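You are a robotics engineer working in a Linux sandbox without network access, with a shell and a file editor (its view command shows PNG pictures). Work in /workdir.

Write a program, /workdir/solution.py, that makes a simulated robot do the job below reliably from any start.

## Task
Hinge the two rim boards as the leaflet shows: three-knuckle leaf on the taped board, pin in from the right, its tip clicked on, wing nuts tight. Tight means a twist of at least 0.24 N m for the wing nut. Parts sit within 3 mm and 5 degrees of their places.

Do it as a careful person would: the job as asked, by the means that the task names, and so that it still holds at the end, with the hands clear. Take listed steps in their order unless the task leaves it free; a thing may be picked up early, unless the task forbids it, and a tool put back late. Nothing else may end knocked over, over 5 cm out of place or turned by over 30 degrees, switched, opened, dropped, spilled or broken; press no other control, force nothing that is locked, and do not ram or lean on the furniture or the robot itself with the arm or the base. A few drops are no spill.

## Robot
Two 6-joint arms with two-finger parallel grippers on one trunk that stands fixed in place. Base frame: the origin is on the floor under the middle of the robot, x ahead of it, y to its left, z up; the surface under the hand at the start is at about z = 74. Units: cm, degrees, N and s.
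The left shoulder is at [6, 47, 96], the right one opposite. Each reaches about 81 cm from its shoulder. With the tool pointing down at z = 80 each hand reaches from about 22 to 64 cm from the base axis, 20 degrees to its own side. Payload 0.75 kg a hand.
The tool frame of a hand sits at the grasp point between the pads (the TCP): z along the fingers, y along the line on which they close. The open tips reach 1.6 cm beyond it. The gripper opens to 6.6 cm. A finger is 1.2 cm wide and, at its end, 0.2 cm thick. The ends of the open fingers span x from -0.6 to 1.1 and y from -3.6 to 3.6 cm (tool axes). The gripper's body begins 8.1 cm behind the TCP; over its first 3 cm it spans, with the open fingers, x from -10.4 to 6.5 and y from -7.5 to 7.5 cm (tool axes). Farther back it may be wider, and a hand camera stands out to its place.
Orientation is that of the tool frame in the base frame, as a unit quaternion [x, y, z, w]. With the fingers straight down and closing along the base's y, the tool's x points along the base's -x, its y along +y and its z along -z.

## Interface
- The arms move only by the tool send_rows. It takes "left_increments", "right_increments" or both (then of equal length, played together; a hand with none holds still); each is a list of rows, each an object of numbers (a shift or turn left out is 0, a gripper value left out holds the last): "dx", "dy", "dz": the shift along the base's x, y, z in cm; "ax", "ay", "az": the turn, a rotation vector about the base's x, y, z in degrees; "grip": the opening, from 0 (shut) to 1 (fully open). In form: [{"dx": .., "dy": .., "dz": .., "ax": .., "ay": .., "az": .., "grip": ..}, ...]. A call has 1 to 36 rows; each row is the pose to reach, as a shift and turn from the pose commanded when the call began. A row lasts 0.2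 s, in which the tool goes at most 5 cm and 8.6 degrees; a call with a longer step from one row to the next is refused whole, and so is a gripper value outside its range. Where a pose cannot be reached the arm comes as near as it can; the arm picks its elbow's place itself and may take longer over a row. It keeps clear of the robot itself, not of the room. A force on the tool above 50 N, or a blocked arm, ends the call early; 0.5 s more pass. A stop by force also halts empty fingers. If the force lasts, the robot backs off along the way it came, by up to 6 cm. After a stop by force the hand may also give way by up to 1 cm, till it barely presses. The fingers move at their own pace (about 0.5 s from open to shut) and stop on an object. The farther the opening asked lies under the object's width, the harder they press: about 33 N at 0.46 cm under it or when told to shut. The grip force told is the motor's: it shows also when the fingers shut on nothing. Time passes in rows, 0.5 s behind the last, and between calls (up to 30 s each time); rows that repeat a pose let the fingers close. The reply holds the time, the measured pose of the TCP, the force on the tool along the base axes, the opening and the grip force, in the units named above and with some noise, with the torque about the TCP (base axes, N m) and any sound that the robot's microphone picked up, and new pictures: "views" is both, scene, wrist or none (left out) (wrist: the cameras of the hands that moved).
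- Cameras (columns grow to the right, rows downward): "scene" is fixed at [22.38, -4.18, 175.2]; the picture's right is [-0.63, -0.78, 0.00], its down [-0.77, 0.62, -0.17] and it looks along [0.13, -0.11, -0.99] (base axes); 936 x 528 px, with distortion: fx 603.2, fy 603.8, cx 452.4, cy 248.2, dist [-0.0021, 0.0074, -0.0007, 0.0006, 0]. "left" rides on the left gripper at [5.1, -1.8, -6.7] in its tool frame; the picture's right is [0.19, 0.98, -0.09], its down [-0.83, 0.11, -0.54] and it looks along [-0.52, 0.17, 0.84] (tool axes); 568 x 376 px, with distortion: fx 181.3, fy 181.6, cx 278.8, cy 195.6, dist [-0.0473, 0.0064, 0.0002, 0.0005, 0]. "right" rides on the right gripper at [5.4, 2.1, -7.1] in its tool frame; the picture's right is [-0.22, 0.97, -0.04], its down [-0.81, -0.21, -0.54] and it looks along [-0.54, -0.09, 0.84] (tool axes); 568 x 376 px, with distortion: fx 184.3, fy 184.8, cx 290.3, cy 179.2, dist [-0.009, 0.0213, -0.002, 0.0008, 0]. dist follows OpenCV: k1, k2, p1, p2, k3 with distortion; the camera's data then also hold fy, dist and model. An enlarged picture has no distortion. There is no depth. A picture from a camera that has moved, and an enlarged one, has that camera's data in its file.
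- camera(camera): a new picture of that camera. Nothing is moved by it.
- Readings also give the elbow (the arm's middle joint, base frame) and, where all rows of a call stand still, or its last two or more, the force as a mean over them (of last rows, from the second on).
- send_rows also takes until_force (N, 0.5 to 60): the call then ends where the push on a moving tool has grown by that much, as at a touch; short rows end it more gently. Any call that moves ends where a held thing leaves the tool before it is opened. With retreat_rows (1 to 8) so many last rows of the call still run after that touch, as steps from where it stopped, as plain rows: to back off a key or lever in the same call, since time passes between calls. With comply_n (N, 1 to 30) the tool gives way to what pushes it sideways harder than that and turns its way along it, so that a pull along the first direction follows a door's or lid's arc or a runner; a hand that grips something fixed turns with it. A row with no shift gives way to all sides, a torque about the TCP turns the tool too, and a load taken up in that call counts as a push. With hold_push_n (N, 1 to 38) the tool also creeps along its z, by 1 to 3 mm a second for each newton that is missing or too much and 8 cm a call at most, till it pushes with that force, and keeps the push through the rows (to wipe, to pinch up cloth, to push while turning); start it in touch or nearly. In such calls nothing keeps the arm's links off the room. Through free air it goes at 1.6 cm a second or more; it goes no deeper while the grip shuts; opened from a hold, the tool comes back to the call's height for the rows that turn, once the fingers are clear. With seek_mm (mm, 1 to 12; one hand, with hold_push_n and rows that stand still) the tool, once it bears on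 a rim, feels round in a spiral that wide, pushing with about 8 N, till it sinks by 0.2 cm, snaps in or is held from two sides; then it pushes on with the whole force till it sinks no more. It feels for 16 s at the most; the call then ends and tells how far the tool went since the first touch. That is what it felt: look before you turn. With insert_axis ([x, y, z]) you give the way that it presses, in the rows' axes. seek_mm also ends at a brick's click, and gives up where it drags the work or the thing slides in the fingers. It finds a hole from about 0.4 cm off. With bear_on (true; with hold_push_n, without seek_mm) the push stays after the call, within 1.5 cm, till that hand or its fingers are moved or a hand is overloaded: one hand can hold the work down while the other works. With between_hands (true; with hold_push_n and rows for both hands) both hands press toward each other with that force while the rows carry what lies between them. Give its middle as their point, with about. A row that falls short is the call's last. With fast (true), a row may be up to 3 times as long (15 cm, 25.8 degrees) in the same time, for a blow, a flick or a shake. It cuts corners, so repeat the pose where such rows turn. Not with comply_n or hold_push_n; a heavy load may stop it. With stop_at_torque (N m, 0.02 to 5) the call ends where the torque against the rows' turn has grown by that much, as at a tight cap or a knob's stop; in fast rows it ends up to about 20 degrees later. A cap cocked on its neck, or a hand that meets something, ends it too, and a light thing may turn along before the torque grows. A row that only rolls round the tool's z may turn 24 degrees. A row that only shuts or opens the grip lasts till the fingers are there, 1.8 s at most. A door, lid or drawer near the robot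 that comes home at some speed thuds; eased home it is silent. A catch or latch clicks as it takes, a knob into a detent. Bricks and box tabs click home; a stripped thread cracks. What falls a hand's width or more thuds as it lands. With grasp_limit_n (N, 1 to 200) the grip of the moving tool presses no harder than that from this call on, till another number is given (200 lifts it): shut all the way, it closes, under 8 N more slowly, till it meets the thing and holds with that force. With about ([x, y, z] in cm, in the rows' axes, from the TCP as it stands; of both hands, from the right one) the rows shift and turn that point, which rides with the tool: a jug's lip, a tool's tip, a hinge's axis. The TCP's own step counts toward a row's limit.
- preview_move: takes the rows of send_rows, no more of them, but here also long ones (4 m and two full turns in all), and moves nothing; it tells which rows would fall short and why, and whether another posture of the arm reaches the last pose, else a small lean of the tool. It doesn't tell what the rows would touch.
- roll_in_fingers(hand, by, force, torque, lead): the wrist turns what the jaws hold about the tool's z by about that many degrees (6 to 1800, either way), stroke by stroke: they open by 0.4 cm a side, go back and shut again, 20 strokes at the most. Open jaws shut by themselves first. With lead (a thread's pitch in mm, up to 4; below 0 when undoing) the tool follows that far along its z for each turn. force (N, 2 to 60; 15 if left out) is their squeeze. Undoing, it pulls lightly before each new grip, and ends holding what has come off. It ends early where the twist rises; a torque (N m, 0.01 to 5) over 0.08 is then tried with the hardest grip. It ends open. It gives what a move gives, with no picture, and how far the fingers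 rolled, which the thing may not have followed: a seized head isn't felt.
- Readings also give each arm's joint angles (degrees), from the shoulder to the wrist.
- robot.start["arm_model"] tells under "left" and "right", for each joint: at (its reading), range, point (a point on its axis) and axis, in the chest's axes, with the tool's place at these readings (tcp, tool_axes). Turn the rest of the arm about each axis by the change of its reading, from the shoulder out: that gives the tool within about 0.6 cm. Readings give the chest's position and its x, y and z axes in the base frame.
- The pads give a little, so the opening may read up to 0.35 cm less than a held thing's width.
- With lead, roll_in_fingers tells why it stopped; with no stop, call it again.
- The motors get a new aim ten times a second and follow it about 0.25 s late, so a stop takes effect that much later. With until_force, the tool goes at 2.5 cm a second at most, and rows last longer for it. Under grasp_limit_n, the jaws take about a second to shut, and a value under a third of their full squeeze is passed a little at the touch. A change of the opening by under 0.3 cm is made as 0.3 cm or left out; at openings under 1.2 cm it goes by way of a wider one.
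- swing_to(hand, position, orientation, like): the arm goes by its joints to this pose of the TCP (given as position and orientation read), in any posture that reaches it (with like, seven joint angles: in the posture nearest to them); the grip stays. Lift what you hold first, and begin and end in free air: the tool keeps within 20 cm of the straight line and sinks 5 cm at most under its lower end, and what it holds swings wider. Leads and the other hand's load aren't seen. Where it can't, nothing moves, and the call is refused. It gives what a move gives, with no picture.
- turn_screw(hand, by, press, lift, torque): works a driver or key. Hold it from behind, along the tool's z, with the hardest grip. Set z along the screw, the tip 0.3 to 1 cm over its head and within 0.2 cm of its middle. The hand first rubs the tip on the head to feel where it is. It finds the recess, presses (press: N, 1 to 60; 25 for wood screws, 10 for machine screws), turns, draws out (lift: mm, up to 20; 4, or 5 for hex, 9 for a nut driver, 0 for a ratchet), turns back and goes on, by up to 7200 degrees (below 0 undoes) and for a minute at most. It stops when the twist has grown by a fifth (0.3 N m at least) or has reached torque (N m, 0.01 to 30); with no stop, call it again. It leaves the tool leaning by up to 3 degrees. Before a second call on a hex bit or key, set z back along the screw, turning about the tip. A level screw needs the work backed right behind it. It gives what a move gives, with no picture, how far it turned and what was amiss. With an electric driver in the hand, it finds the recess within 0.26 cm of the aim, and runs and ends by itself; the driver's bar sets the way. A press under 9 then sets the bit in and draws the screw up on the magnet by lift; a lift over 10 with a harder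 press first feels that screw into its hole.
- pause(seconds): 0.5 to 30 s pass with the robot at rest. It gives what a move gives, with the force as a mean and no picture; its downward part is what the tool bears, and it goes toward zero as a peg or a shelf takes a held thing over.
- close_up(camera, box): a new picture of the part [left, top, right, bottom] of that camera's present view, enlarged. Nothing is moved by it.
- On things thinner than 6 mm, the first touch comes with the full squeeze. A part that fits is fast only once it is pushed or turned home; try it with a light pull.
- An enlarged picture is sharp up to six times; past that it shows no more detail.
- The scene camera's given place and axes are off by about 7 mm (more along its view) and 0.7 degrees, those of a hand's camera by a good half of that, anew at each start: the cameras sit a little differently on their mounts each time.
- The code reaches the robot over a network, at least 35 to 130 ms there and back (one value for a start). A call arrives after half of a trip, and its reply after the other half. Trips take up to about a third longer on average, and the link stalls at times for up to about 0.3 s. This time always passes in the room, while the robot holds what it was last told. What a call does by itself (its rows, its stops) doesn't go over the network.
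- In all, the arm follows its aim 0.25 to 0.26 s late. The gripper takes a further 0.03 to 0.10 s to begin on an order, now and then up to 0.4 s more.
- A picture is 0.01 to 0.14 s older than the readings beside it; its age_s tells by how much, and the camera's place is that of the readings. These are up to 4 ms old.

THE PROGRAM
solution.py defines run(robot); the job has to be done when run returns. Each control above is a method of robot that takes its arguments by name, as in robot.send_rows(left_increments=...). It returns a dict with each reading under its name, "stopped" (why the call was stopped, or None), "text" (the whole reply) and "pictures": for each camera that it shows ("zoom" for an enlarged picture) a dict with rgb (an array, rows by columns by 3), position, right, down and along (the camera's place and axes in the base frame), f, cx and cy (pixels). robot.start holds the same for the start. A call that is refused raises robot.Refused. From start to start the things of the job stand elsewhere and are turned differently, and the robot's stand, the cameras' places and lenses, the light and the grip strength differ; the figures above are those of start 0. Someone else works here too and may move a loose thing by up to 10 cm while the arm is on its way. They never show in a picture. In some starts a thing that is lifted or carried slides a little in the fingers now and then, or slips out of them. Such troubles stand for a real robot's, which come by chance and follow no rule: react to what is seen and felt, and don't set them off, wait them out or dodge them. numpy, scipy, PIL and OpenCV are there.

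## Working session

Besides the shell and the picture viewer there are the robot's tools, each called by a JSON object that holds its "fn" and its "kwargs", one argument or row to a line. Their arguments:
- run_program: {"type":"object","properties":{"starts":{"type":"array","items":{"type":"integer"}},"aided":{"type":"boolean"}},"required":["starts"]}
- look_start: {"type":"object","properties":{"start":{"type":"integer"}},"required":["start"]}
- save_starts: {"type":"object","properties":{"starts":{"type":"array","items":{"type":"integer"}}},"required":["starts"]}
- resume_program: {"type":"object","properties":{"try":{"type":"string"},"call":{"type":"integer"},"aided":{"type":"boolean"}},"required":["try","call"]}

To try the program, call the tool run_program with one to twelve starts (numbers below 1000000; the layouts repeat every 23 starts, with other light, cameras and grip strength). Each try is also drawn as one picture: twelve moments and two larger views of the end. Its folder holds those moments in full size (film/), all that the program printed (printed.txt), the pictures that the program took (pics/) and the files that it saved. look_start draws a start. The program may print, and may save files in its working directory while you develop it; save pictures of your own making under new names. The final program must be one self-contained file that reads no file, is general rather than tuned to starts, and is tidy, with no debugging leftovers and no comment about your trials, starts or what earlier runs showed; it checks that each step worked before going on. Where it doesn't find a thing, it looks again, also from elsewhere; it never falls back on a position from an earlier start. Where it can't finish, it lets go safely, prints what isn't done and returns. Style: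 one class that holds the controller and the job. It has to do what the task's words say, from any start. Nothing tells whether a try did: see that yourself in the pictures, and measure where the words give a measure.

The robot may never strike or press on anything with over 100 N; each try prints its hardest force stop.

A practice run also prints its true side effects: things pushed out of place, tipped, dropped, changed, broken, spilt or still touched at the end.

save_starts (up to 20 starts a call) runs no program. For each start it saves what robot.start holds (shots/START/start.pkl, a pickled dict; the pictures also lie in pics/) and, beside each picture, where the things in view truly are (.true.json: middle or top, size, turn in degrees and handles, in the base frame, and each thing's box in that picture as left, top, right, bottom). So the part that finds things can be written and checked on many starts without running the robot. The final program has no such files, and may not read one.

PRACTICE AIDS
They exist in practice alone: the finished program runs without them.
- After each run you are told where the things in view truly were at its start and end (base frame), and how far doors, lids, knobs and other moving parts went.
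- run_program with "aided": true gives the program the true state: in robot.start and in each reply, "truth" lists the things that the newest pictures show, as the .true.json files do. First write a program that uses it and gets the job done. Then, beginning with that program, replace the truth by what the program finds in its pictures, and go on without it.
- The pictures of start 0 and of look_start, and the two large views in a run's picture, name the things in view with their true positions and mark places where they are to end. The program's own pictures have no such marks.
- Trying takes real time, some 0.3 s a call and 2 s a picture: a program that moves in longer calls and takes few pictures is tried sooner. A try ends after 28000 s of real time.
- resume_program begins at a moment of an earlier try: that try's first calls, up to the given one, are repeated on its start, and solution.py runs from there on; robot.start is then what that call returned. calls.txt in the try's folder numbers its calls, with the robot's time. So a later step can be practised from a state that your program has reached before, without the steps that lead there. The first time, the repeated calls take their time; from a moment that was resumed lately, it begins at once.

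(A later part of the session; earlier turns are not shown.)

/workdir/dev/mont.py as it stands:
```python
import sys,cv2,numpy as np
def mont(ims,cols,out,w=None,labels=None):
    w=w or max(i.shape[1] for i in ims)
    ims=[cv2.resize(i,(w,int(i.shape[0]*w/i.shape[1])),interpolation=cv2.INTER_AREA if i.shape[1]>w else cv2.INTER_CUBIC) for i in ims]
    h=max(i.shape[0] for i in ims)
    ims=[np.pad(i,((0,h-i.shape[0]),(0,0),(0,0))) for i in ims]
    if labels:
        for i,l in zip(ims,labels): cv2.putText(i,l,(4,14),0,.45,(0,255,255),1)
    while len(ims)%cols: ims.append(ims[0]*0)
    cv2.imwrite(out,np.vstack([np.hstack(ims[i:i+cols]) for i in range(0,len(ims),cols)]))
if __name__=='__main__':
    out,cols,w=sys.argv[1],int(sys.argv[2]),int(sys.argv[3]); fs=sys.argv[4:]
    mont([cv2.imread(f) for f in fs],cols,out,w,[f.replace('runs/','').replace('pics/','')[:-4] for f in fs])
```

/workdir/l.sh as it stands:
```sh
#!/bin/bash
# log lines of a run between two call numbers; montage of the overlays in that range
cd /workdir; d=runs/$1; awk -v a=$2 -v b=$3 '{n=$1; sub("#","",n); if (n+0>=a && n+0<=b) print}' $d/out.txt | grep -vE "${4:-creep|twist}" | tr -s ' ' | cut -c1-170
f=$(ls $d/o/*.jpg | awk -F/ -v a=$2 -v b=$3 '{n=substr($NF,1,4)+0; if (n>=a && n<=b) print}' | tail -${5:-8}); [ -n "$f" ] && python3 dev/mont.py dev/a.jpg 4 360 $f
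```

```bash
cd /workdir && cat src/70_handle.py src/50_find.py
```

```text
    # ------------------------------------------------------------ taking and putting down

    def load_pose(self, arm):
        return self.tool(arm) @ arm.load.hold

    def holding(self, arm):
        return abs(self.width(arm) - arm.load.width) < 0.35

    def rise(self, arm, height=3.0, **options):
        self.glide(arm, shift(z=height) @ self.tool(arm), 0.25, **options)

    def hover(self, goal):
        """The pose over a goal at which the wide open fingers are clear of what stands round it."""
        fingers = apply(goal, hand_points(OPEN)[0])
        deepest = (lookup(grown(self.heights, 1), fingers) - fingers[:, 2]).max()
        return shift(z=np.clip(deepest + 1, 3, 6)) @ goal

    def lower(self, arm, goal, point=FINGER_END, within=0.08, depth=0.0):
        """Come straight down to a pose, slowly at the last; gives how far above it the tool is."""
        if not self.glide(arm, shift(z=0.8) @ goal, 0.15):
            return np.inf
        return self.sink(arm, apply(goal, point), point, within, depth)

    def check_load(self, arm):
        """Measure how the load sits in the fingers; False if it is not there."""
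        load = arm.load
        shape = self.shapes[load.kind]
        if not self.holding(arm):
            return False
        extent = norm(np.ptp(corners_of(shape), axis=0)) / 2
        pose = self.load_pose(arm)
        view = self.photo(arm, self.middle(load.kind, pose), extent + 0.3)
        pivot = self.tool(arm) @ shift(*FINGER_END - 0.3 * UP)
        best = (pose, None, 0)
        rolls = (0, 18, -18) if load.kind == "nut" else (0,)
        for slid, turned, roll in product((0, 0.25, -0.25), (0, 7, -7, 15, -15), rolls):
            guess = pivot @ shift(z=slid) @ turn(y=turned) @ inv(pivot) @ pose @ turn(z=roll)
            best = max(best, self.refit([view], shape, guess, [0.1] * 3 + [3] * 3,
                                        (24, 16, 10, 6, 4, 4, 4)), key=lambda fit: fit[2])
            if best[2] > 0.78:
                break
        log('load', load.kind, self.width(arm), best[2], gap(load.hold, inv(self.tool(arm)) @ best[0])); show(view, [(shape, best[0])], 'load')  # DEV
        if best[2] > 0.4:
            load.hold = inv(self.tool(arm)) @ best[0]
        return best[2] > 0.4

    def pick(self, move, part):
        """Take a part and lift it; False if it has moved, or is not held as planned."""
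        arm, before = move.arm, part.pose
        self.park(self.other(arm))
        if not self.travel(arm, self.hover(part.pose @ move.grip), grip=OPEN):
            return False
        if not self.sight(arm, part, 0.8):
            part.unseen += 1
            if part.unseen != 2:
                return False
        if norm(gap(before, part.pose) / ([1] * 3 + [15] * 3)) > 1:
            return False
        goal = part.pose @ move.grip
        self.grip(arm, min(move.width + 1.0, OPEN))
        if self.lower(arm, goal, depth=0.6 * (part.kind == "nut" and part.rolled)) > 0.35:
            log('NOTE pick blocked')  # DEV
            self.rise(arm)
            return False
        log('at grip', gap(goal @ shift(*FINGER_END), self.tool(arm) @ shift(*FINGER_END)))  # DEV
        self.grip(arm, 0)
        hold = inv(self.tool(arm)) @ part.pose
        hold[1, 3] -= apply(hold @ move.grip, FINGER_END)[1]
        arm.load = SimpleNamespace(kind=part.kind, hold=hold, width=move.width - 0.1)
        if self.holding(arm):
            self.rise(arm)
            if self.check_load(arm):
                self.forget(part)
                self.note_rest(part)
                return True
            if self.width(arm) > 0.12:
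                self.glide(arm, shift(z=0.3) @ goal, 0.1)
        log('LOST AT PICK', self.width(arm), move.width)  # DEV
        self.let_go(arm, min(move.width + 1.0, OPEN) - self.width(arm))
        self.rise(arm)
        return False

    def let_go(self, arm, margin=1.0):
        """Open the fingers gently; the part as it was held last."""
        part = make_part(arm.load.kind, self.load_pose(arm))
        width, arm.load = self.width(arm), None
        self.grip(arm, width + 0.1)
        self.grip(arm, width + margin)
        return part

    def put_down(self, arm, stop, goal):
        """Set the load on a stop with the tool at a goal; failing that, on whatever is under it."""
        if stop is not None and self.travel(arm, self.hover(goal)):
            corners = corners_of(self.shapes[arm.load.kind])
            low, level = (apply(pose, corners)[:, 2].min() for pose in (goal @ arm.load.hold, stop))
            self.lower(arm, shift(z=max(level - low, 0)) @ goal, within=0.4, depth=0.1)
            log('at drop', gap(stop, self.load_pose(arm)))  # DEV
        elif self.width(arm) > 0.12:
            self.creep(arm, self.tool(arm)[:3, 3] - 15 * UP, np.zeros(3), -UP, 15, 0.25, 0.8)
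        self.loose.insert(0, self.let_go(arm, 1.3))
        self.rise(arm)
        self.chart()

    def rake(self, part):
        """Catch a small part that no proper grip reaches, and drag it to a nearer or freer place."""
        corners = apply(part.pose, corners_of(self.shapes[part.kind]))
        middle = self.middle(part.kind, part.pose)
        spot = np.r_[middle[:2], corners[:, 2].min()]
        width = 2 * norm(corners - middle, axis=1).max() + 0.5
        poses = np.array([pointing(spot, bearing, tilt) @ shift(-0.013 * tilt, 0, 0.004 * tilt - 0.2)
                          @ turn(z=roll) @ shift(*-FINGER_END) for bearing, tilt, roll
                          in product(range(0, 360, 10), range(0, 66, 5), (0, 180))])
        costs = np.array([self.pose_costs(arm, poses, width, 3 * UP)
                          + self.pose_costs(arm, poses, width + 1.5, 3 * UP).clip(0, 4)
                          + self.random.uniform(0, 0.5, len(poses)) for arm in self.arms])
        hand, best = np.unravel_index(costs.argmin(), costs.shape)
        arm, goal, ends = self.arms[hand], poses[best], spot + ring(6, 0)
        log('RAKE', costs.min(), arm.name, goal[:3, 2], spot)  # DEV
        if np.isinf(costs.min()):
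            return False
        lanes = lookup(grown(self.heights, 2.4), np.linspace(spot, ends, 8)) > spot[2] + 0.4
        beyond_front = np.maximum(0, -16 - apply(inv(self.board), ends)[:, 0])
        off_mid_reach = np.abs(norm((ends - arm.shoulder)[:, :2], axis=1) - 42)
        pull = ends[(3 * lanes.sum(axis=0) + 4 * beyond_front + off_mid_reach).argmin()] - spot
        self.park(self.other(arm))
        if self.travel(arm, self.hover(goal), grip=width) and self.lower(arm, goal, within=0.2) < 0.5:
            self.grip(arm, (1.5 if part.kind == "nut" else 1.2) * self.size)
            self.glide(arm, shift(*pull + 0.15 * UP) @ goal, 0.1)
            part.pose = shift(*pull) @ part.pose
            self.grip(arm, self.width(arm) + 0.1)
            self.grip(arm, width)
        self.rise(arm)
        return True

    def fetch(self, kind, seats, away, penalty):
        """Get a part into a hand, held so that it can go to one of the seats; gives the arm."""
        setbacks = 0
        for _ in range(30):
            part = self.find(kind)
            middle = self.middle(kind, part.pose)
            if part.unseen > 2 or not self.confirm(part):
                log('GHOST', kind, middle)  # DEV
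                self.ghosts.append((kind, middle))
                self.forget(part)
                self.survey()
                continue
            for leeway in (0, 1, 2.5):
                move = self.plan(part, seats, away, penalty, setbacks, leeway)
                if move.cost < 40:
                    break
            log('plan', kind, move.cost, move.arm.name, move.width, angle((part.pose @ move.grip)[:3, 2], -UP), None if move.stop is None else (move.stop[:3, 3], round(angle(move.stop[:3, 2], UP)), round(angle((move.stop @ move.grip)[:3, 2], -UP))))  # DEV
            if np.isinf(move.cost):
                if kind not in ("nut", "tip") or not self.rake(part):
                    self.forget(part)
                    self.loose.append(part)
                    self.survey()
            elif not self.pick(move, part):
                setbacks += 1
            elif move.stop is None:
                return move.arm
            else:
                self.put_down(move.arm, move.stop, move.stop @ move.grip)
        raise RuntimeError(f"the {NAMES[kind]} could not be picked up")

    def present(self, arm, seats, away):
        """Carry the load to the seat that suits the arm best, stopping short by away."""
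        self.chart()
        for slack in (0.15, 0.4):
            poses = shift(z=slack) @ seats[:, None] @ spins(arm.load.kind) @ inv(arm.load.hold)
            costs = self.pose_costs(arm, poses, self.width(arm), away, 2.5)
            if np.isfinite(costs.min()):
                return self.travel(arm, shift(*away) @ poses.reshape(-1, 4, 4)[costs.argmin()])
        return False

    def aligned(self, arm, seat):
        """The tool pose that brings a round load to a seat with the least turn."""
        pose = self.load_pose(arm)
        pose = turn(*np.degrees(np.cross(pose[:3, 2], seat[:3, 2]))) @ pose
        pose[:3, 3] = seat[:3, 3]
        return pose @ inv(arm.load.hold)

    def unload(self, arm):
        """Put what the hand may still hold down on a free place."""
        if arm.load and self.width(arm) > 0.12:
            self.chart()
            stops = self.stops(make_part(arm.load.kind, self.load_pose(arm)))
            stops = (stops[:, None] @ spins(arm.load.kind)).reshape(-1, 4, 4)
            goals = shift(z=0.2) @ stops @ inv(arm.load.hold)
            costs = self.pose_costs(arm, goals, self.width(arm) + 1.3, 3 * UP)
            if np.isfinite(costs).any():
                self.put_down(arm, stops[costs.argmin()], goals[costs.argmin()])
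            else:
                self.put_down(arm, None, None)
        arm.load = None

    def deliver(self, kind, seats, away, offer, penalty):
        """Fetch a part and offer it to one of its seats until it goes on; gives the arm."""
        seats = np.array(seats)
        for _ in range(6):
            arm = self.fetch(kind, seats, away, penalty)
            for _ in range(4):
                if not (self.present(arm, seats, away) and self.check_load(arm)):
                    break
                if offer(arm):
                    return arm
                log('OFFER FAILED', kind)  # DEV
            log('UNLOAD', kind, self.width(arm))  # DEV
            self.unload(arm)
            if self.width(arm) < 0.12:
                self.survey()
        raise RuntimeError(f"the {NAMES[kind]} does not go on")

    def align_scene(self):
        """Correct the scene camera's place, so that it agrees with the hands about the boards."""
        for arm in self.arms:
            self.park(arm)
        view, seen, _, support = self.sight_board(None, True)
        if support > 0.45:
            seen = self.refit([view], self.shapes["board"], shift(*seen[:3, 3])
                              @ turn(z=heading(seen[:, 0])), [1, 1, 1, 0.01, 0.01, 1])[0]
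            self.scene_pose = self.board @ inv(seen) @ self.scene_pose
        self.table = self.board[2, 3] - BOARD[2] * self.size

    # ------------------------------------------------------------ finding the parts

    def middle(self, kind, pose):
        corners = corners_of(self.shapes[kind])
        return apply(pose, (corners.min(axis=0) + corners.max(axis=0)) / 2)

    def over_board(self, spot, margin):
        return (np.abs(apply(inv(self.board), spot)) < BOARD * self.size + margin)[:2].all()

    def like_table(self, rgb):
        light = np.log((rgb.sum(axis=-1) + 10) / (self.table_colour.sum() + 10))
        alike = norm(hue(rgb) - hue(self.table_colour), axis=-1) < 0.16 + 0.12 * np.abs(light)
        return alike & (light < 0.55) & (light > -0.9)

    def map_table(self, views, hidden_cells):
        """Mark the cells in which pictures by one camera show the bare table."""
        grid = GRID + UP * self.table
        x, y, _ = np.moveaxis(apply(inv(self.board), grid), 2, 0)
        around = (x > -19) & (x < 9) & (np.abs(y) < 20) & ((np.abs(y) > 9) | (x < -12))
        tops = [(image, covered & ~hidden_cells)
                for image, covered in (from_above(view, grid, CELL) for view in views)]
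        colours = [image[covered & around] for image, covered in tops]
        if sum(map(len, colours)):
            self.table_colour = np.median(np.vstack(colours), axis=0)
            for image, covered in tops:
                self.bare |= covered & self.like_table(image) & (norm(edge_field(image), axis=2) < 0.3)

    def likeness(self, view, kind, pose):
        """How well the colour within an outline suits the part, from -1 to 1."""
        colour = colour_of(view, self.shapes[kind], pose)
        brassy = (-hue(colour).sum() - 0.9) / 0.4
        dark = (110 - colour.mean()) / 30
        return np.clip({"pin": brassy, "tip": brassy, "nut": -brassy}.get(kind, min(dark, -brassy)), -1, 1)

    def candidates(self, view, kind, spot, radius, keep):
        """Places near a spot where a part may lie, by its outline and its colours."""
        step, cell, lifts = {"nut": (12, 0.12, [0]), "tip": (15, 0.12, [0]),
                             "pin": (4, 0.2, [0.7, 0])}.get(kind, (6, 0.22, [1.8, 0]))
        found, back = [], inv(self.board)
        levels = [self.table + lift for lift in lifts]
        if (self.loose or self.fitted) and self.over_board(spot, radius / 2):
            levels.append(self.board[2, 3] + 0.1)
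        for level, stance in product(levels, stances(kind, self.size)):
            poses = [shift(*spot[:2], level) @ turn(z=yaw) @ stance for yaw in range(0, 360, step)]
            for score, pose in search(view, self.shapes[kind], poses, radius, cell, keep, radius > 2):
                middle, aloft = self.middle(kind, pose), level > self.board[2, 3]
                (x, y, _), = seen = apply(back, [middle])
                covered = hidden(seen, (back @ view.pose)[:3, 3], self.shapes["board"].solids[:1], 0)[0]
                if covered or aloft != self.over_board(middle, 0) or not -30 < x < 13 + 7 * (abs(y) > 12):
                    continue
                merit = self.likeness(view, kind, pose)
                if kind in ("pin", "tip"):
                    alone = lookup(self.bare, ring(2.3, 0) + apply(pose, (0, 0, -0.9))).mean()
                    merit = min(merit, 2 * alone - 0.7 * (kind == "tip"))
                found.append(make_part(kind, pose, score + 0.15 * merit))
        return sorted(found, key=lambda part: -part.score)

    def survey(self):
        """Map the table anew with all three cameras, and look for the parts that are missing."""
        for arm in self.arms:
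            self.park(arm)
        shots = [(self.photo(None, spot, 18), spot)
                 for spot in box((36, 60), (-40, -16, 8, 32), [self.table])]
        shade = [self.shaded(arm, self.joints(arm), GRID + UP * self.table) for arm in self.arms]
        self.bare[:] = False
        self.map_table([view for view, _ in shots], shade[0] | shade[1])
        for arm in self.arms:
            views = []
            for x, y in ((3, 24), (-15, 19), (-17, 2), (0, 8)):
                spot = apply(self.board, (x, arm.side * y, 0))[:2] + self.random.uniform(-2, 2, 2)
                spot = np.r_[spot, self.table]
                if self.look_at(arm, spot, 17):
                    views.append(self.photo(arm, spot, 16))
                    shots.append((views[-1], spot))
            self.map_table(views, np.False_)
            self.park(arm)
        missing = {kind: count - sum(part.kind == kind for part in self.loose + self.fitted)
                   for kind, (count, _) in KIT.items()}
        found = {kind: [part for view, spot in shots for part in self.candidates(view, kind, spot, 13, 10)]
                 for kind in KIT if missing[kind] > 0}
        for kind, parts in found.items():
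            for part, (ghost, spot) in product(parts, self.ghosts):
                near = norm((spot - self.middle(kind, part.pose))[:2]) < (1 if kind in ("nut", "tip") else 3)
                part.score -= 0.12 * (ghost == kind and near)
            for part in sorted(parts, key=lambda part: -part.score):
                if missing[kind] and part.score > KIT[kind][1] and not self.explained(part):
                    self.loose.append(part)
                    missing[kind] -= 1
        log('SURVEY', [(p.kind, round(float(p.score), 2), *self.middle(p.kind, p.pose)[:2].round().tolist()) for p in self.loose])  # DEV
        self.chart()

    def explained(self, part):
        """Whether a candidate is where another part lies; small ones may lie on the leaves."""
        middle, small = self.middle(part.kind, part.pose), part.kind in ("nut", "tip")
        outlines = (apply(other.pose, corners_of(self.shapes[other.kind]))
                    for other in self.loose + self.fitted[2 * small:])
        return any(lookup(grown(footprint(points), 0.4), middle) for points in outlines)

    def chart(self, without=None, leeway=0.0):
        """Heights that the fingers must clear, and the wider ones for the hand and for travel.

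        Whatever is not bare table counts as clutter, the taller the farther behind the boards.
        Round the part that is left out, leeway makes these guesses less cautious.
        """
        clutter = ~self.bare
        heights = np.full(clutter.shape, self.table, np.float32)
        things = self.loose + self.fitted + [make_part(kind, self.board) for kind in ("board", "brackets")]
        for thing in things:
            shape = self.shapes[thing.kind]
            clutter &= ~grown(footprint(apply(thing.pose, corners_of(shape))),
                              1.4 + leeway * (thing is without))
            for body in shape.solids if thing is not without else ():
                heights = np.maximum(heights, roof(thing.pose, *body))
        clutter = grown(~grown(~clutter, 0.6), 0.6)
        bold = leeway and leeway * (norm(GRID[..., :2] - without.pose[:2, 3], axis=2) < 16)
        behind = apply(inv(self.board), GRID)[..., 0] - 11 - 2 * bold
        self.heights = np.maximum(heights, np.float32(self.table + 2.0 * clutter))
        tall = np.float32(self.table + clutter * (3.2 - 0.5 * bold + np.clip(2 * behind, 0, 13)))
        tall[GRID[..., 0] < TRUNK_FRONT] = TRUNK_TOP
        self.ceiling = grown(np.maximum(heights, tall), 1.6) + 0.9

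    def find(self, kind):
        for attempt in range(4):
            known = [part for part in self.loose if part.kind == kind]
            if known:
                return known[0]
            if attempt == 1:
                self.ghosts = []
            if attempt < 3:
                self.survey()
        raise RuntimeError(f"no loose {NAMES[kind]} was found")

    def forget(self, part):
        self.loose = [other for other in self.loose if other is not part]

    def note_rest(self, part):
        """A leaf or pin that lay above the table leaves its rest there, which may look like the table."""
        lowest = apply(part.pose, corners_of(self.shapes[part.kind]))[:, 2].min()
        if part.kind not in ("nut", "tip") and lowest > self.table + 0.3:
            distance = norm((GRID - self.middle(part.kind, part.pose))[..., :2], axis=2)
            self.rests |= distance < (4 if part.kind == "pin" else 6)

    def viewpoints(self, arm, spot, distances):
        """Poses in which a hand's camera sees a spot, their costs, and the rays to the camera."""
        bearing = heading(spot - arm.shoulder)
        poses = np.array([pointing(spot, bearing + swing, tilt, roll) @ shift(-x * distance, 0, -distance)
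                          for swing, tilt, roll, x, distance in product(
                              (0, -25, 25), range(0, 61, 10), range(-150, 181, 30), (0, 0.3), distances)])
        rays = apply(poses, [arm.mount[:3, 3]])[:, 0] - spot
        return poses, self.pose_costs(arm, poses, OPEN, UP), rays

    def look_at(self, arm, spot, distance):
        """Point an open hand at a spot, so that its camera sees it from above."""
        poses, costs, rays = self.viewpoints(arm, spot, [distance])
        costs += 3 * norm(rays[:, :2], axis=1) / np.abs(rays[:, 2]) + self.random.uniform(0, 0.5, len(costs))
        if np.isinf(costs.min()):
            return False
        self.park(self.other(arm))
        return self.travel(arm, poses[costs.argmin()], grip=OPEN)

    def confirm(self, part):
        """Look at a part from close by; if it is not there, look round for it and close in again."""
        def seen(arm, distance, radius):
            return (self.look_at(arm, self.middle(part.kind, part.pose), distance)
                    and self.sight(arm, part, radius))

        arms = sorted(self.arms, key=lambda arm: norm(part.pose[:3, 3] - arm.shoulder) + 12 * arm.parked)
        return any(seen(arm, 8, 1.5) or seen(arm, 14, 7) and seen(arm, 8, 1.5) for arm in arms)

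    def sight(self, arm, part, radius):
        """Measure where a loose part lies, looking up to radius from where it was."""
        extent = norm(np.ptp(corners_of(self.shapes[part.kind]), axis=0)) / 2
        view = self.photo(arm, self.middle(part.kind, part.pose), extent + radius + 0.5)
        support, pose = self.recognise(view, part, radius)
        log('sight', part.kind, support, gap(part.pose, pose), 'h', pose[2, 3] - self.table, pose[2, :3], self.likeness(view, part.kind, pose)); show(view, [(self.shapes[part.kind], pose)], part.kind)  # DEV
        if support > 0.58:
            part.pose, part.rolled = self.resting(part.kind, pose, view), abs(pose[2, 1]) > 0.12
        return support > 0.58

    def recognise(self, view, part, radius):
        """The best fit of a part near its last pose, level or else leaning: support and pose."""
        kind, shape = part.kind, self.shapes[part.kind]
        twins = [self.middle(kind, other.pose) for other in self.loose + self.fitted
                 if other.kind in (kind, ALIKE.get(kind)) and other is not part]

        def rated(guess, *settings):
            pose, _, support = self.refit([view], shape, guess, *settings)
            if any(norm((self.middle(kind, pose) - twin)[:2]) < 1.3 for twin in twins):
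                support = 0
            if kind == "pin":
                head = self.refit([view], self.shapes["tip"], pose, [0.05] * 6, (4, 3))[2]
                support = np.sqrt(support * head)
            climb = abs(self.middle(kind, pose) - self.middle(kind, part.pose))[2] > 2.5
            support += 0.1 * (self.likeness(view, kind, pose) - 1 - climb)
            return support, spun_like(kind, pose, part.pose)

        guesses = [part.pose] + [pose for _, pose in search(view, shape, [
            nudged(part.pose, np.r_[0, 0, 0, 0, 0, yaw]) for yaw in (0, -4, 4)], radius, 0.1)]
        guesses += [other.pose for other
                    in self.candidates(view, kind, self.middle(kind, part.pose), radius, 2)[:3]]
        guesses += [guess @ shift(z=-CAP_LENGTH * self.size) @ turn(x=180) for guess in guesses
                    if kind == "tip" and abs(guess[2, 2]) < 0.5]
        variants = {"nut": (turn(z=-18), turn(z=18)), "pin": (shift(z=-0.3), shift(z=0.3))}.get(kind, ())
        fits = [rated(guess @ variant, [0.3, 0.3, 0.3, 3, 3, 8])
                for guess in guesses for variant in (turn(), *variants)]
        centre = shift(*self.middle(kind, turn()))
        for attempt in range(48):
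            fits.sort(key=lambda fit: -fit[0])
            if fits[0][0] > 0.78:
                break
            lean = self.random.normal(0, [0.15, 0.15, 0.3, 14, 14, 5])
            guess = nudged(fits[attempt % 2][1] @ centre, lean) @ inv(centre)
            support, pose = rated(guess, [0.5, 0.5, 0.5, 10, 10, 10], (24, 16, 10, 6, 4, 3, 3))
            if -0.5 < apply(pose, corners_of(shape))[:, 2].min() - self.table < 5.5:
                fits.append((support - 0.05, pose))
        return max(fits, key=lambda fit: fit[0])

    def resting(self, kind, pose, view):
        """A seen pose set down on the surface under it, along the line of sight.

        A nut that has rolled on to a wing is taken nearly level, one finger down at that wing.
        """
        if kind not in ("nut", "tip"):
            return pose
        lowest = apply(pose, corners_of(self.shapes[kind]))[:, 2].min()
        ray = pose[:3, 3] - view.pose[:3, 3]
        above = lowest - (self.board[2, 3] if self.over_board(pose[:3, 3], 0) else self.table)
        if -1.5 < above < 0.45:
            pose = shift(*ray * (np.clip(0.3 * above, -0.05, 1) - above) / ray[2]) @ pose
        if abs(pose[2, 2]) < 0.7:
            pose = pose @ turn(z=0.7 * wrapped(heading(pose[2, :2]), 180) + 180 * (pose[2, 0] > 0))
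        return pose
```

```bash
cd /workdir && ./l.sh 060_start206 95 420 "twist" 24
```

```text
#97 SURVEY [('leaf3', 0.73, 37.0, 19.0), ('leaf2', 0.71, 50.0, 20.0), ('pin', 0.86, 32.0, -20.0), ('nut', 0.82, 45.0, -12.0), ('nut', 0.81, 40.0, -19.0), ('nut', 0.8, 33.
#97 CHECKPOINT s0 t 244.0 real 346
#99 sight leaf3 0.957 [-0.11 0.09 0.14 0.25 0.13 1.13] h 1.936 [ 0. -0. 1.] 1.0
#99 plan leaf3 2.479 left 1.637 30.124 None
#102 sight leaf3 0.931 [ 0.1 -0.02 -0.06 -0.18 -0.1 0.19] h 1.874 [ 0. -0. 1.] 1.0
#104 creep sink 0.617 [-0.06 0.08] 0.0 [-0.25 0.49 -0.21]
#105 creep sink 0.439 [-0.04 0.1 ] 0.0 [-0.24 0.41 -0.09]
#106 creep sink 0.334 [-0.07 0.01] 0.0 [-0.1 0.69 -0.41]
#107 creep sink 0.294 [-0.06 -0. ] 0.04 [-0.1 0.58 -0.36]
#108 creep sink 0.194 [-0.02 -0.02] 0.0 [-0.11 0.47 -0.2 ]
#109 creep sink 0.006 [ 0.12 -0.11] 0.0 [-0.07 0.35 0.27]
#109 at grip [-0.12 0.11 0.01 0.05 0.09 0.05]
#112 load leaf3 1.67 0.984 [ 0. -0. 0.04 0.18 -0.45 -0.54]
#115 load leaf3 1.67 0.996 [ 0. -0. -0. 0.01 0.01 0.21]
#116 locate board [-0.05 -0.07 -0.01 0.05 0.01 -0.04] 0.929
#117 creep sink 0.405 [ 0.13 -0.04] 0.0 [0.06 0.51 0.75]
#118 creep sink 0.504 [-0.01 0.01] 0.0 [-0.02 0.5 1.1 ]
#119 creep sink 0.44 [-0.02 0.01] 0.166 [-0.05 0.4 1.16]
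#120 creep sink 0.462 [-0.05 0.06] 0.313 [-0.01 0.2 1.21]
#121 creep sink 0.462 [-0.05 0.06] 0.467 [-0.01 0.08 1.15]
#122 creep sink 0.288 [-0.05 0.06] 0.385 [-0.04 0.11 1.2 ]
#123 creep sink -0.265 [ 0.16 -0.33] 0.0 [0.01 0.33 0.18]
#123 creep 0.595 [ 0.16 -0.33 0. ] 0.0 0.331
#124 creep 0.516 [ 0.17 -0.33 0. ] 0.0 0.113
#125 creep 0.349 [ 0.19 -0.33 0. ] 0.0 -0.078
#126 creep 0.299 [ 0.2 -0.33 0. ] 0.05 -0.179
#127 creep 0.21 [ 0.21 -0.38 0. ] 0.022 -0.355
#128 creep -0.073 [ 0.25 -0.4 0. ] 0.0 0.014
#129 load leaf3 1.67 0.966 [ -0.26 -0.01 0.02 0.84 -13.38 0.45]
#130 OFFER FAILED leaf3
#130 UNLOAD leaf3 1.67
#133 creep sink 0.455 [ 0.04 -0.14] 0.0 [ 0.06 0.64 -0.2 ]
#134 creep sink 0.285 [ 0.12 -0.17] 0.0 [ 0.05 0.65 -0.17]
#135 creep sink 0.275 [ 0.12 -0.17] 0.1 [ 0.05 0.51 -0.17]
#136 creep sink 0.136 [ 0.17 -0.22] 0.0 [ 0.05 0.56 -0.22]
#137 creep sink 0.025 [ 0.22 -0.25] 0.0 [ 0.03 0.48 -0.07]
#138 creep sink -0.025 [ 0.2 -0.24] 0.02 [ 0.03 0.42 -0.14]
#139 creep sink -0.075 [ 0.12 -0.17] 0.0 [ 0.03 0.39 -0.17]
#139 at drop [-0.12 0.18 0.13 0.43 0.29 -0.31]
#145 sight leaf3 0.925 [-0.06 -0.02 -0. -0.72 -0.02 0.53] h 0.122 [0.01 0. 1. ] 1.0
#145 plan leaf3 2.875 left 1.637 30.396 None
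#148 sight leaf3 0.904 [ 0.04 0.01 -0.02 0.81 -0.22 -0.12] h 0.1 [-0.01 -0.01 1. ] 1.0
#150 creep sink 0.816 [-0.08 0.02] 0.0 [0.23 0.2 0.86]
#151 creep sink 0.605 [-0.07 0.03] 0.0 [0.21 0.15 0.83]
#152 creep sink 0.362 [-0.09 -0.01] 0.0 [0.21 0.15 0.9 ]
#153 creep sink 0.172 [-0.08 -0.06] 0.0 [0.32 0.43 0.47]
#154 creep sink 0.151 [-0.01 -0.05] 0.0 [0.31 0.45 0.49]
#155 creep sink 0.12 [ 0.08 -0.02] 0.059 [0.18 0.32 0.5 ]
#156 creep sink 0.038 [0.07 0.01] 0.015 [0.13 0.19 0.62]
#156 at grip [-0.07 -0.01 0.04 0.08 -0.1 -0.06]
#159 load leaf3 1.67 0.928 [ 0.02 -0.01 0.04 0.19 -0.48 -0.31]
#162 load leaf3 1.67 0.575 [ 0.24 -0.03 -0.42 2.13 15.68 -1.28]
#163 locate board [-0.05 -0.03 -0.01 0.03 -0.03 -0.08] 0.493
#164 creep sink 0.889 [-0.1 -0.05] 0.0 [0.32 0.01 0.3 ]
#165 creep sink 0.531 [-0.09 -0.07] 0.0 [0.32 0.02 0.45]
#166 creep sink 0.471 [-0.08 -0.09] 0.0 [0.37 0.11 0.27]
#167 creep sink 0.4 [-0.02 -0.02] 0.0 [0.35 0.29 0.24]
#168 creep sink 0.4 [-0.02 -0.02] 0.135 [0.35 0.15 0.25]
#169 creep sink 0.291 [0.1 0. ] 0.051 [0.22 0.06 0.37]
#170 creep sink 0.151 [0.07 0.02] 0.0 [0.1 0.33 0.69]
#171 creep sink 0.14 [0.06 0.03] 0.0 [0.02 0.38 0.78]
#172 creep sink 0.14 [0.06 0.03] 0.12 [0.02 0.26 0.79]
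#173 creep sink 0.061 [0.05 0.11] 0.08 [0.01 0.3 0.62]
#174 creep sink 0.061 [0.05 0.14] 0.08 [-0.07 0.32 0.05]
#175 creep sink -0.099 [0.09 0.06] 0.0 [-0.16 0.45 -0.19]
#176 creep sink -0.239 [0.1 0.05] 0.0 [-0.18 0.59 -0.41]
#177 creep sink -0.375 [ 0.11 -0.01] 0.0 [-0.16 0.62 -0.39]
#177 creep 0.485 [ 0.11 -0.01 0. ] 0.0 0.625
#178 creep 0.465 [0.1 0.01 0. ] 0.11 0.547
#179 creep 0.461 [0.1 0.01 0. ] 0.252 0.394
#180 creep 0.451 [0.09 0. 0. ] 0.381 0.296
#181 creep 0.46 [0.05 0.02 0. ] 0.531 0.124
#182 creep 0.446 [0.03 0.05 0. ] 0.671 0.024
#183 load leaf3 1.67 0.415 [-0.16 0.03 -0.19 1.49 -2.59 -2.23]
#184 OFFER FAILED leaf3
#186 load leaf3 1.67 0.401 [-0.19 -0.01 -0.33 -1.72 -1.46 3.92]
#187 locate board [ 0.06 0.01 0.01 -0.01 -0.04 0.04] 0.274
#188 creep sink 0.828 [0.15 0.15] 0.0 [-0.27 3.39 -0.82]
#189 creep sink 0.569 [0.18 0. ] 0.0 [-0.38 3.47 -0.49]
#190 creep sink 0.661 [-0.09 0.06] 0.0 [-0.19 3.47 0.87]
#191 creep sink 0.863 [-0.17 0.18] 0.213 [-0.12 3.08 0.8 ]
#192 creep sink 0.591 [-0.02 -0. ] 0.213 [-0.02 2.86 0.32]
#193 creep sink 0.596 [-0.02 -0.03] 0.406 [-0.06 2.79 0.12]
#194 creep sink 0.612 [-0.03 -0.03] 0.599 [-0.07 2.5 0.34]
#195 creep sink 0.634 [-0.05 -0.04] 0.798 [-0.06 2.35 0.24]
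#196 creep sink 0.66 [-0.08 -0.02] 1.003 [-0.06 2.13 0.26]
#197 creep sink 0.685 [-0.12 0.04] 1.216 [-0.07 2.04 0.01]
#198 creep sink 0.436 [-0.06 0.03] 0.952 [ 0.06 2.11 -0.1 ]
#199 creep sink 0.358 [-0.04 -0.02] 0.94 [0.07 1.86 0.26]
#200 creep sink 0.358 [-0.04 0.02] 1.063 [0.07 1.73 0.28]
#201 creep sink 0.358 [-0.04 0.02] 1.185 [0.07 1.61 0.27]
#202 creep sink 0.375 [-0.08 0.08] 1.308 [0.07 1.51 0.25]
#203 creep sink 0.37 [-0.09 0.05] 1.308 [ 0.08 1.57 -0.41]
#204 creep sink 0.25 [-0.05 -0.13] 1.091 [ 0.13 1.49 -0.17]
#205 creep sink 0.294 [-0.04 -0.09] 1.091 [0.19 1.46 0.7 ]
#206 creep sink 0.389 [-0.02 0.04] 1.091 [0.15 1.56 0.53]
#207 creep sink 0.468 [-0.04 0.11] 1.223 [0.15 1.43 0.36]
#208 creep sink 0.442 [-0.01 0.12] 1.223 [ 0.11 1.53 -0.56]
#209 creep sink 0.424 [0. 0.11] 1.223 [ 0.07 1.35 -0.36]
#210 creep sink 0.028 [ 0.13 -0.09] 0.781 [-0. 1.32 0.28]
#211 creep sink 0.404 [0. 0.09] 0.781 [-0.04 1.35 0.39]
#212 creep sink 0.447 [-0.03 0.06] 0.781 [-0.1 1.33 -0.13]
#213 creep sink 0.466 [-0.05 0.06] 0.93 [-0.09 1.23 -0.27]
#214 creep sink 0.307 [-0.02 -0.02] 0.93 [-0.07 1.28 -0.2 ]
#215 creep sink 0.17 [ 0.03 -0.08] 1.05 [-0.06 1.11 0.1 ]
#216 creep sink 0.181 [ 0.02 -0.03] 1.17 [-0.05 0.95 0.14]
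#217 creep sink 0.17 [-0. 0.] 1.29 [-0.06 0.85 0.21]
#217 creep 1.03 [-0. 0. 0.] 0.0 0.854
#218 creep 1.039 [-0. 0.02 0. ] 0.15 0.728
#219 creep 0.91 [0.02 0.01 0. ] 0.062 0.658
#220 creep 0.901 [0.02 0.01 0. ] 0.192 0.515
#221 creep 0.877 [0. 0.04 0. ] 0.295 0.379
#222 creep 0.837 [-0.03 0.02 0. ] 0.365 0.254
#223 creep 0.806 [-0.05 0.03 0. ] 0.453 0.079
#224 creep 0.808 [-0.06 0.05 0. ] 0.603 -0.174
#225 load leaf3 1.67 0.594 [ 0.02 0.05 -0.24 -1.06 0.48 1.27]
#226 OFFER FAILED leaf3
#228 load leaf3 1.67 0.7 [-0.24 -0.01 -0.45 -0.52 12.81 -0.72]
#229 locate board [ 0.01 -0.04 0.03 -0.01 -0.01 -0.07] 0.314
#230 creep sink 1.085 [-0.03 0.02] 0.0 [0.09 0.2 0.09]
#231 creep sink 1.082 [-0.03 0.02] 0.295 [ 0.11 -0.21 0.26]
#232 creep sink 1.065 [-0.05 0.05] 0.561 [ 0.11 -0.53 0.36]
#233 creep sink 0.841 [-0.16 -0. ] 0.413 [ 0.18 -0.54 0.42]
#234 creep sink 0.762 [-0.16 -0.04] 0.255 [ 0.28 -0.51 -0.24]
#235 creep sink 0.768 [-0.16 -0.03] 0.255 [ 0.35 -0.53 -0.29]
#236 creep sink 0.606 [-0.22 -0.07] 0.0 [ 0.47 -0.5 0.15]
#237 creep sink 0.597 [-0.21 -0.07] 0.0 [ 0.62 -0.53 -0.35]
#238 creep sink 0.597 [-0.21 -0.07] 0.0 [ 0.74 -0.53 -0.53]
#239 creep sink 0.61 [-0.21 -0.08] 0.0 [ 0.79 -0.49 -0.52]
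#240 creep sink 0.62 [-0.21 -0.08] 0.0 [ 0.92 -0.5 -0.69]
#241 creep sink 0.62 [-0.21 -0.08] 0.0 [ 1.04 -0.5 -0.87]
#242 creep sink 0.619 [-0.21 -0.08] 0.0 [ 1.15 -0.43 -1.2 ]
#243 creep sink 0.619 [-0.21 -0.08] 0.0 [ 1.28 -0.43 -1.37]
#244 creep sink 0.62 [-0.2 -0.08] 0.0 [ 1.41 -0.51 -1.37]
#245 creep sink 0.615 [-0.21 -0.08] 0.0 [ 1.49 -0.48 -1.4 ]
#246 creep sink 0.616 [-0.2 -0.07] 0.0 [ 1.61 -0.53 -1.46]
#247 creep sink 0.616 [-0.2 -0.08] 0.0 [ 1.74 -0.55 -1.58]
#248 creep sink 0.616 [-0.2 -0.07] 0.0 [ 1.85 -0.53 -1.77]
#249 creep sink 0.625 [-0.21 -0.07] 0.2 [ 1.84 -0.83 -1.48]
#250 creep sink 0.625 [-0.21 -0.07] 0.402 [ 1.84 -1.09 -1.37]
#251 creep sink 0.625 [-0.2 -0.07] 0.605 [ 1.83 -1.37 -1.23]
#252 creep sink 0.605 [-0.21 -0.06] 0.808 [ 1.83 -1.58 -1.18]
#253 creep sink 0.565 [-0.22 -0.05] 0.939 [ 1.83 -1.7 -1.27]
#254 creep sink 0.492 [-0.22 -0.07] 0.978 [ 1.83 -1.91 -0.99]
#255 creep sink 0.491 [-0.22 -0.06] 1.139 [ 1.82 -2.07 -1.02]
#256 creep sink 0.492 [-0.22 -0.05] 1.301 [ 1.84 -2.4 -0.67]
#256 creep 1.352 [-0.22 -0.05 0. ] 0.0 -2.401
#257 creep 1.361 [-0.23 -0.06 0. ] 0.03 -2.37
#258 creep 1.359 [-0.22 -0.07 0. ] 0.06 -2.259
#259 creep 1.369 [-0.22 -0.07 0. ] 0.09 -2.287
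#260 creep 1.378 [-0.22 -0.07 0. ] 0.24 -2.441
#261 creep 1.378 [-0.22 -0.07 0. ] 0.27 -2.465
#262 creep 1.393 [-0.22 -0.07 0. ] 0.3 -2.482
#263 creep 1.401 [-0.21 -0.08 0. ] 0.33 -2.442
#264 creep 1.417 [-0.22 -0.08 0. ] 0.48 -2.639
#265 creep 1.422 [-0.21 -0.07 0. ] 0.51 -2.649
#266 creep 1.434 [-0.21 -0.09 0. ] 0.54 -2.589
#267 creep 1.438 [-0.2 -0.09 0. ] 0.57 -2.5
#268 load leaf3 1.67 0.768 [-0.06 -0.07 0.26 -0.32 5.9 0.06]
#269 OFFER FAILED leaf3
#269 UNLOAD leaf3 1.67
#272 creep sink 0.607 [ 0.03 -0.19] 0.0 [0.24 0.35 1.07]
#273 creep sink 0.394 [ 0.06 -0.14] 0.0 [0.17 0.38 1.03]
#274 creep sink 0.268 [ 0.03 -0.1 ] 0.0 [0.22 0.51 0.8 ]
#275 creep sink 0.153 [ 0.02 -0.11] 0.0 [0.16 0.44 0.87]
#276 creep sink -0.055 [ 0.06 -0.1 ] 0.0 [0.19 0.58 0.86]
#276 at drop [-0.06 0.1 0.15 0.24 0.07 -0.12]
#282 sight leaf3 0.38 [-0.12 0.99 0.67 32.05 -7.21 -2.16] h 7.395 [-0.49 0.24 0.84] 0.224
#284 sight leaf3 0.774 [ -0.05 0.53 -3.37 -13.05 47.11 -171.45] h 3.352 [ 0.52 -0. 0.85] 1.0
#286 sight leaf3 0.693 [ 0.13 -0.37 0.45 -30.16 -8.68 -0.29] h 3.801 [0. 0. 1.] 1.0
#286 plan leaf3 2.756 right 1.637 30.185 None
#289 sight leaf3 0.603 [ 0.06 0.06 -0.34 2.45 0.32 -0.73] h 3.458 [ 0.05 -0.01 1. ] 1.0
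#291 creep sink 0.793 [-0. 0.02] 0.0 [ 0.25 0.5 -0.3 ]
#292 creep sink 0.553 [-0.11 0.08] 0.0 [ 0.13 0.49 -0.28]
#293 creep sink 0.169 [0.01 0.21] 0.0 [-0.06 0.49 0.43]
#294 creep sink 0.198 [0.06 0.18] 0.0 [-0.1 0.52 1.02]
#295 creep sink 0.586 [-0.2 -0.05] 0.0 [-0.13 0.58 0.58]
#296 creep sink 0.23 [0.05 0.12] 0.0 [-0.19 0.52 0.36]
#297 creep sink 0.239 [0.06 0.16] 0.0 [-0.24 0.49 1.12]
#298 creep sink 0.708 [-0.14 -0.15] 0.0 [-0.18 0.56 0.46]
#299 creep sink 0.17 [0.07 0.04] 0.0 [-0.14 0.63 0.34]
#300 creep sink 0.372 [ 0. -0.04] 0.0 [-0.08 0.67 0.5 ]
#301 creep sink 0.373 [-0. -0.03] 0.127 [-0.1 0.48 0.66]
#302 creep sink 0.222 [ 0.01 -0.03] 0.254 [-0.1 0.61 0.43]
#303 creep sink 0.222 [ 0.01 -0.03] 0.374 [-0.1 0.5 0.41]
#304 creep sink 0.152 [-0.08 -0.08] 0.461 [-0.11 0.76 -0.21]
#305 creep sink 0.132 [-0.09 -0.08] 0.42 [-0.07 0.71 -0.31]
#306 creep sink 0.126 [-0.1 -0.12] 0.407 [-0.07 0.56 -0.14]
#307 creep sink -0.122 [-0.14 -0.05] 0.0 [-0.16 0.63 -0. ]
#307 at grip [ 0.14 0.05 -0.12 0.3 -0.26 -0.24]
#308 LOST AT PICK 2.21 1.637
#314 sight leaf3 0.702 [ 0.1 0.05 0.31 -3.22 -0.74 1.92] h 3.767 [-0.01 -0. 1. ] 1.0
#314 plan leaf3 3.577 right 1.637 36.832 None
#317 sight leaf3 0.638 [ 0.05 -0.01 -0.31 2.85 1.62 0.37] h 3.454 [0.04 0.01 1. ] 1.0
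#319 creep sink 0.471 [0.1 0.23] 0.0 [ 0.16 0.6 -0.02]
#320 creep sink 0.629 [-0.07 0.09] 0.0 [-0.04 0.66 1. ]
#321 creep sink 0.67 [-0.1 0.07] 0.204 [-0.05 0.41 1.03]
#322 creep sink 0.682 [-0.16 0.01] 0.42 [-0.03 0.24 0.96]
#323 creep sink 0.207 [0.06 0.11] 0.0 [-0.11 0.37 0.39]
#324 creep sink 0.321 [-0.02 0.04] 0.0 [-0.14 0.59 0.45]
#325 creep sink 0.249 [-0.08 0.01] 0.12 [-0.11 0.52 0.47]
#326 creep sink 0.201 [-0.06 -0. ] 0.107 [-0.15 0.48 0.22]
#327 creep sink 0.201 [-0.06 -0.01] 0.227 [-0.14 0.38 0.19]
#328 creep sink 0.06 [-0.06 0.01] 0.065 [-0.15 0.31 0.37]
#328 at grip [ 0.06 -0.01 0.06 0.17 -0.42 0.17]
#331 load leaf3 1.67 0.838 [-0.01 0.02 0.01 -0.25 -0.39 -1.31]
#334 load leaf3 1.67 0.793 [ 0.02 -0.02 -0.02 -1.38 -0.47 -0.51]
#335 locate board [-0.09 0.01 -0.06 -0.13 -0.01 0.17] 0.91
#336 creep sink 0.744 [-0.03 0.03] 0.0 [-0.15 0.49 0.63]
#337 creep sink 0.663 [-0.06 0.06] 0.077 [-0.09 0.42 0.57]
#338 creep sink 0.357 [-0.05 0.1 ] 0.0 [-0.13 0.49 0.56]
#339 creep sink 0.234 [-0.01 0.09] 0.0 [-0.13 0.64 0.69]
#340 creep sink 0.208 [ 0.05 -0.07] 0.0 [-0.18 0.59 0.89]
#341 creep sink 0.239 [ 0.01 -0.07] 0.0 [0.02 0.66 0.67]
#342 creep sink 0.091 [ 0.03 -0.05] 0.0 [0.06 0.8 0.28]
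#343 creep sink 0.092 [ 0.02 -0.04] 0.12 [0.05 0.67 0.28]
#344 creep sink 0.093 [ 0.02 -0.04] 0.24 [0.03 0.51 0.35]
#345 creep sink 0.002 [ 0.02 -0.04] 0.182 [0.05 0.52 0.27]
#346 creep sink -0.126 [ 0.05 -0.04] 0.045 [0.03 0.42 0.49]
#347 creep sink -0.368 [0.05 0.03] 0.0 [0.06 0.68 0.16]
#347 creep 0.492 [0.05 0.03 0. ] 0.0 0.679
#348 creep 0.48 [0.01 0.01 0. ] 0.126 0.53
#349 creep 0.414 [-0.04 0.04 0. ] 0.145 0.506
#350 creep 0.365 [-0.08 -0. 0. ] 0.196 0.409
#351 creep 0.245 [-0.08 -0.04 0. ] 0.107 0.33
#352 creep 0.237 [-0.08 -0.05 0. ] 0.241 0.193
#353 creep 0.174 [-0.06 -0.09 0. ] 0.264 0.114
#354 creep 0.048 [-0.03 -0.13 0. ] 0.162 0.095
#355 creep -0.137 [-0. -0.11 0. ] 0.0 0.203
#356 load leaf3 1.67 0.803 [ -0.2 0.03 0.08 -1.7 -11.28 0.92]
#357 OFFER FAILED leaf3
#359 load leaf3 1.67 0.784 [ 0.08 0. -0.03 -0.41 3.23 -0.24]
#360 locate board [-0.05 0.02 -0.03 -0.1 0. 0.12] 0.932
#361 creep sink 0.648 [-0.08 0.07] 0.0 [-0.28 0.81 -0.7 ]
#362 creep sink 0.277 [0. 0.18] 0.0 [-0.25 0.75 -0.24]
#363 creep sink 0.309 [-0.06 -0. ] 0.0 [-0.32 0.81 0.81]
#364 creep sink 0.373 [-0.11 -0.06] 0.0 [-0.32 0.78 0.41]
#365 creep sink 0.166 [0. 0.02] 0.0 [-0.33 0.74 0.31]
#366 creep sink 0.079 [0.07 0.06] 0.0 [-0.32 0.6 0.45]
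#367 creep sink 0.078 [0.1 0.06] 0.0 [-0.21 0.64 0.81]
#368 creep sink 0.276 [ 0.01 -0.05] 0.0 [-0.11 0.64 0.63]
#369 creep sink 0.287 [ 0.01 -0.08] 0.0 [-0.04 0.65 0.35]
#370 creep sink 0.286 [ 0.01 -0.07] 0.0 [0.04 0.67 0.06]
#371 creep sink 0.269 [-0.03 -0.05] 0.0 [0.02 0.61 0.13]
#372 creep sink 0.264 [-0.04 0.09] 0.0 [ 0.01 0.61 -0.02]
#373 creep sink 0.274 [-0.05 0.09] 0.0 [-0.07 0.62 0.33]
#374 creep sink 0.306 [-0.06 0.08] 0.0 [-0.02 0.69 0.42]
#375 creep sink 0.307 [-0.06 0.06] 0.0 [-0.11 0.66 0.57]
#376 creep sink 0.219 [-0.01 0.04] 0.12 [-0.1 0.64 0.47]
#377 creep sink 0.21 [-0.01 0.05] 0.24 [-0.1 0.5 0.53]
#378 creep sink -0.01 [0.03 0.06] 0.185 [-0.09 0.62 0.43]
#379 creep sink -0.121 [0.04 0.07] 0.081 [-0.06 0.69 0.28]
#380 creep sink -0.219 [0.03 0.04] 0.005 [-0.09 0.63 0.35]
#381 creep sink -0.2 [0.02 0.02] 0.086 [-0.06 0.5 0.46]
#382 creep sink -0.21 [-0. -0.01] 0.186 [-0.06 0.49 0.29]
#383 creep sink -0.23 [-0.04 -0.09] 0.255 [-0.08 0.41 0.36]
#384 creep sink -0.23 [-0.05 -0.08] 0.324 [-0.08 0.36 0.31]
#385 creep sink -0.283 [-0.09 -0.07] 0.288 [-0.1 0.34 0.38]
#385 creep 0.577 [-0.09 -0.07 0. ] 0.0 0.337
#386 creep 0.457 [-0.09 -0.09 0. ] 0.0 0.309
#387 creep 0.447 [-0.09 -0.1 0. ] 0.13 0.192
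#388 creep 0.246 [-0.05 -0.13 0. ] 0.0 0.29
#389 creep 0.139 [-0. -0.11 0. ] 0.0 0.221
#390 creep -0.081 [ 0.02 -0.11 0. ] 0.0 0.308
#391 load leaf3 1.67 0.854 [-0.09 0.01 -0.01 -0.75 -3.97 0.14]
#396 locate leaf3 [-0.12 -0. -0.13 -1.02 2.94 0.08] 0.552
#396 CHECKPOINT s1 t 679.7 real 720
#399 sight leaf2 0.946 [-0.67 -0.25 1.88 0.03 0.01 1.33] h 1.877 [-0. 0. 1.] 1.0
#399 plan leaf2 6.402 left 5.203 0.029 (array([29.6 , 11.62, 73.6 ]), 0, 0)
#401 sight leaf2 0.952 [-0.06 -0.01 0.02 0.73 1.05 0.08] h 1.899 [-0.02 0.01 1. ] 1.0
#403 creep sink 0.841 [-0.09 -0.01] 0.0 [-0.02 0.44 0.61]
#404 creep sink 0.631 [-0.1 0.01] 0.0 [-0.03 0.42 0.52]
#405 creep sink 0.643 [-0.19 0.08] 0.204 [0.03 0.25 0.37]
#406 creep sink 0.563 [-0.21 0.08] 0.068 [ 0.09 0.36 -0.24]
#407 creep sink 0.415 [-0.06 -0.03] 0.0 [ 0.14 0.38 -0.2 ]
#408 creep sink 0.244 [-0.09 0. ] 0.0 [ 0.11 0.42 -0.21]
#409 creep sink 0.067 [ 0.05 -0.09] 0.0 [0.17 0.39 0.15]
#410 creep sink 0.036 [ 0.04 -0.08] 0.004 [0.14 0.32 0.22]
#410 at grip [-0.04 0.08 0.04 -0.01 -0.18 0.22]
#413 load leaf2 5.24 0.953 [-0. -0.02 0.02 0.08 0.06 0.36]
#415 creep sink 0.764 [-0.08 0.12] 0.0 [ 0.27 0.54 -0.25]
#416 creep sink 0.543 [-0.1 0.14] 0.0 [ 0.21 0.49 -0.23]
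#417 creep sink 0.414 [-0.1 0.13] 0.0 [ 0.21 0.43 -0.24]
#418 creep sink 0.245 [-0.12 0.12] 0.0 [ 0.24 0.48 -0.25]
#419 creep sink 0.115 [-0.1 0.13] 0.0 [ 0.21 0.49 -0.24]
#420 creep sink 0.106 [-0.11 0.14] 0.102 [ 0.25 0.34 -0.25]
```

```bash
cd /workdir && ls runs/060_start206/o | awk '{n=substr($0,1,4)+0; if(n>=97&&n<=400) printf "%s ", $0}'; python3 dev/mont.py dev/a.jpg 6 300 $(ls runs/060_start206/o/*.jpg | awk -F/ '{n=substr($NF,1,4)+0; if(n>=112&&n<=396) print}' | head -30)
```

```text
0099_leaf3.jpg 0102_leaf3.jpg 0112_load.jpg 0115_load.jpg 0116_loc.jpg 0129_load.jpg 0145_leaf3.jpg 0148_leaf3.jpg 0159_load.jpg 0162_load.jpg 0163_loc.jpg 0183_load.jpg 0186_load.jpg 0187_loc.jpg 0225_load.jpg 0228_load.jpg 0229_loc.jpg 0268_load.jpg 0282_leaf3.jpg 0284_leaf3.jpg 0286_leaf3.jpg 0289_leaf3.jpg 0314_leaf3.jpg 0317_leaf3.jpg 0331_load.jpg 0334_load.jpg 0335_loc.jpg 0356_load.jpg 0359_load.jpg 0360_loc.jpg 0391_load.jpg 0396_loc.jpg 0399_leaf2.jpg 
```

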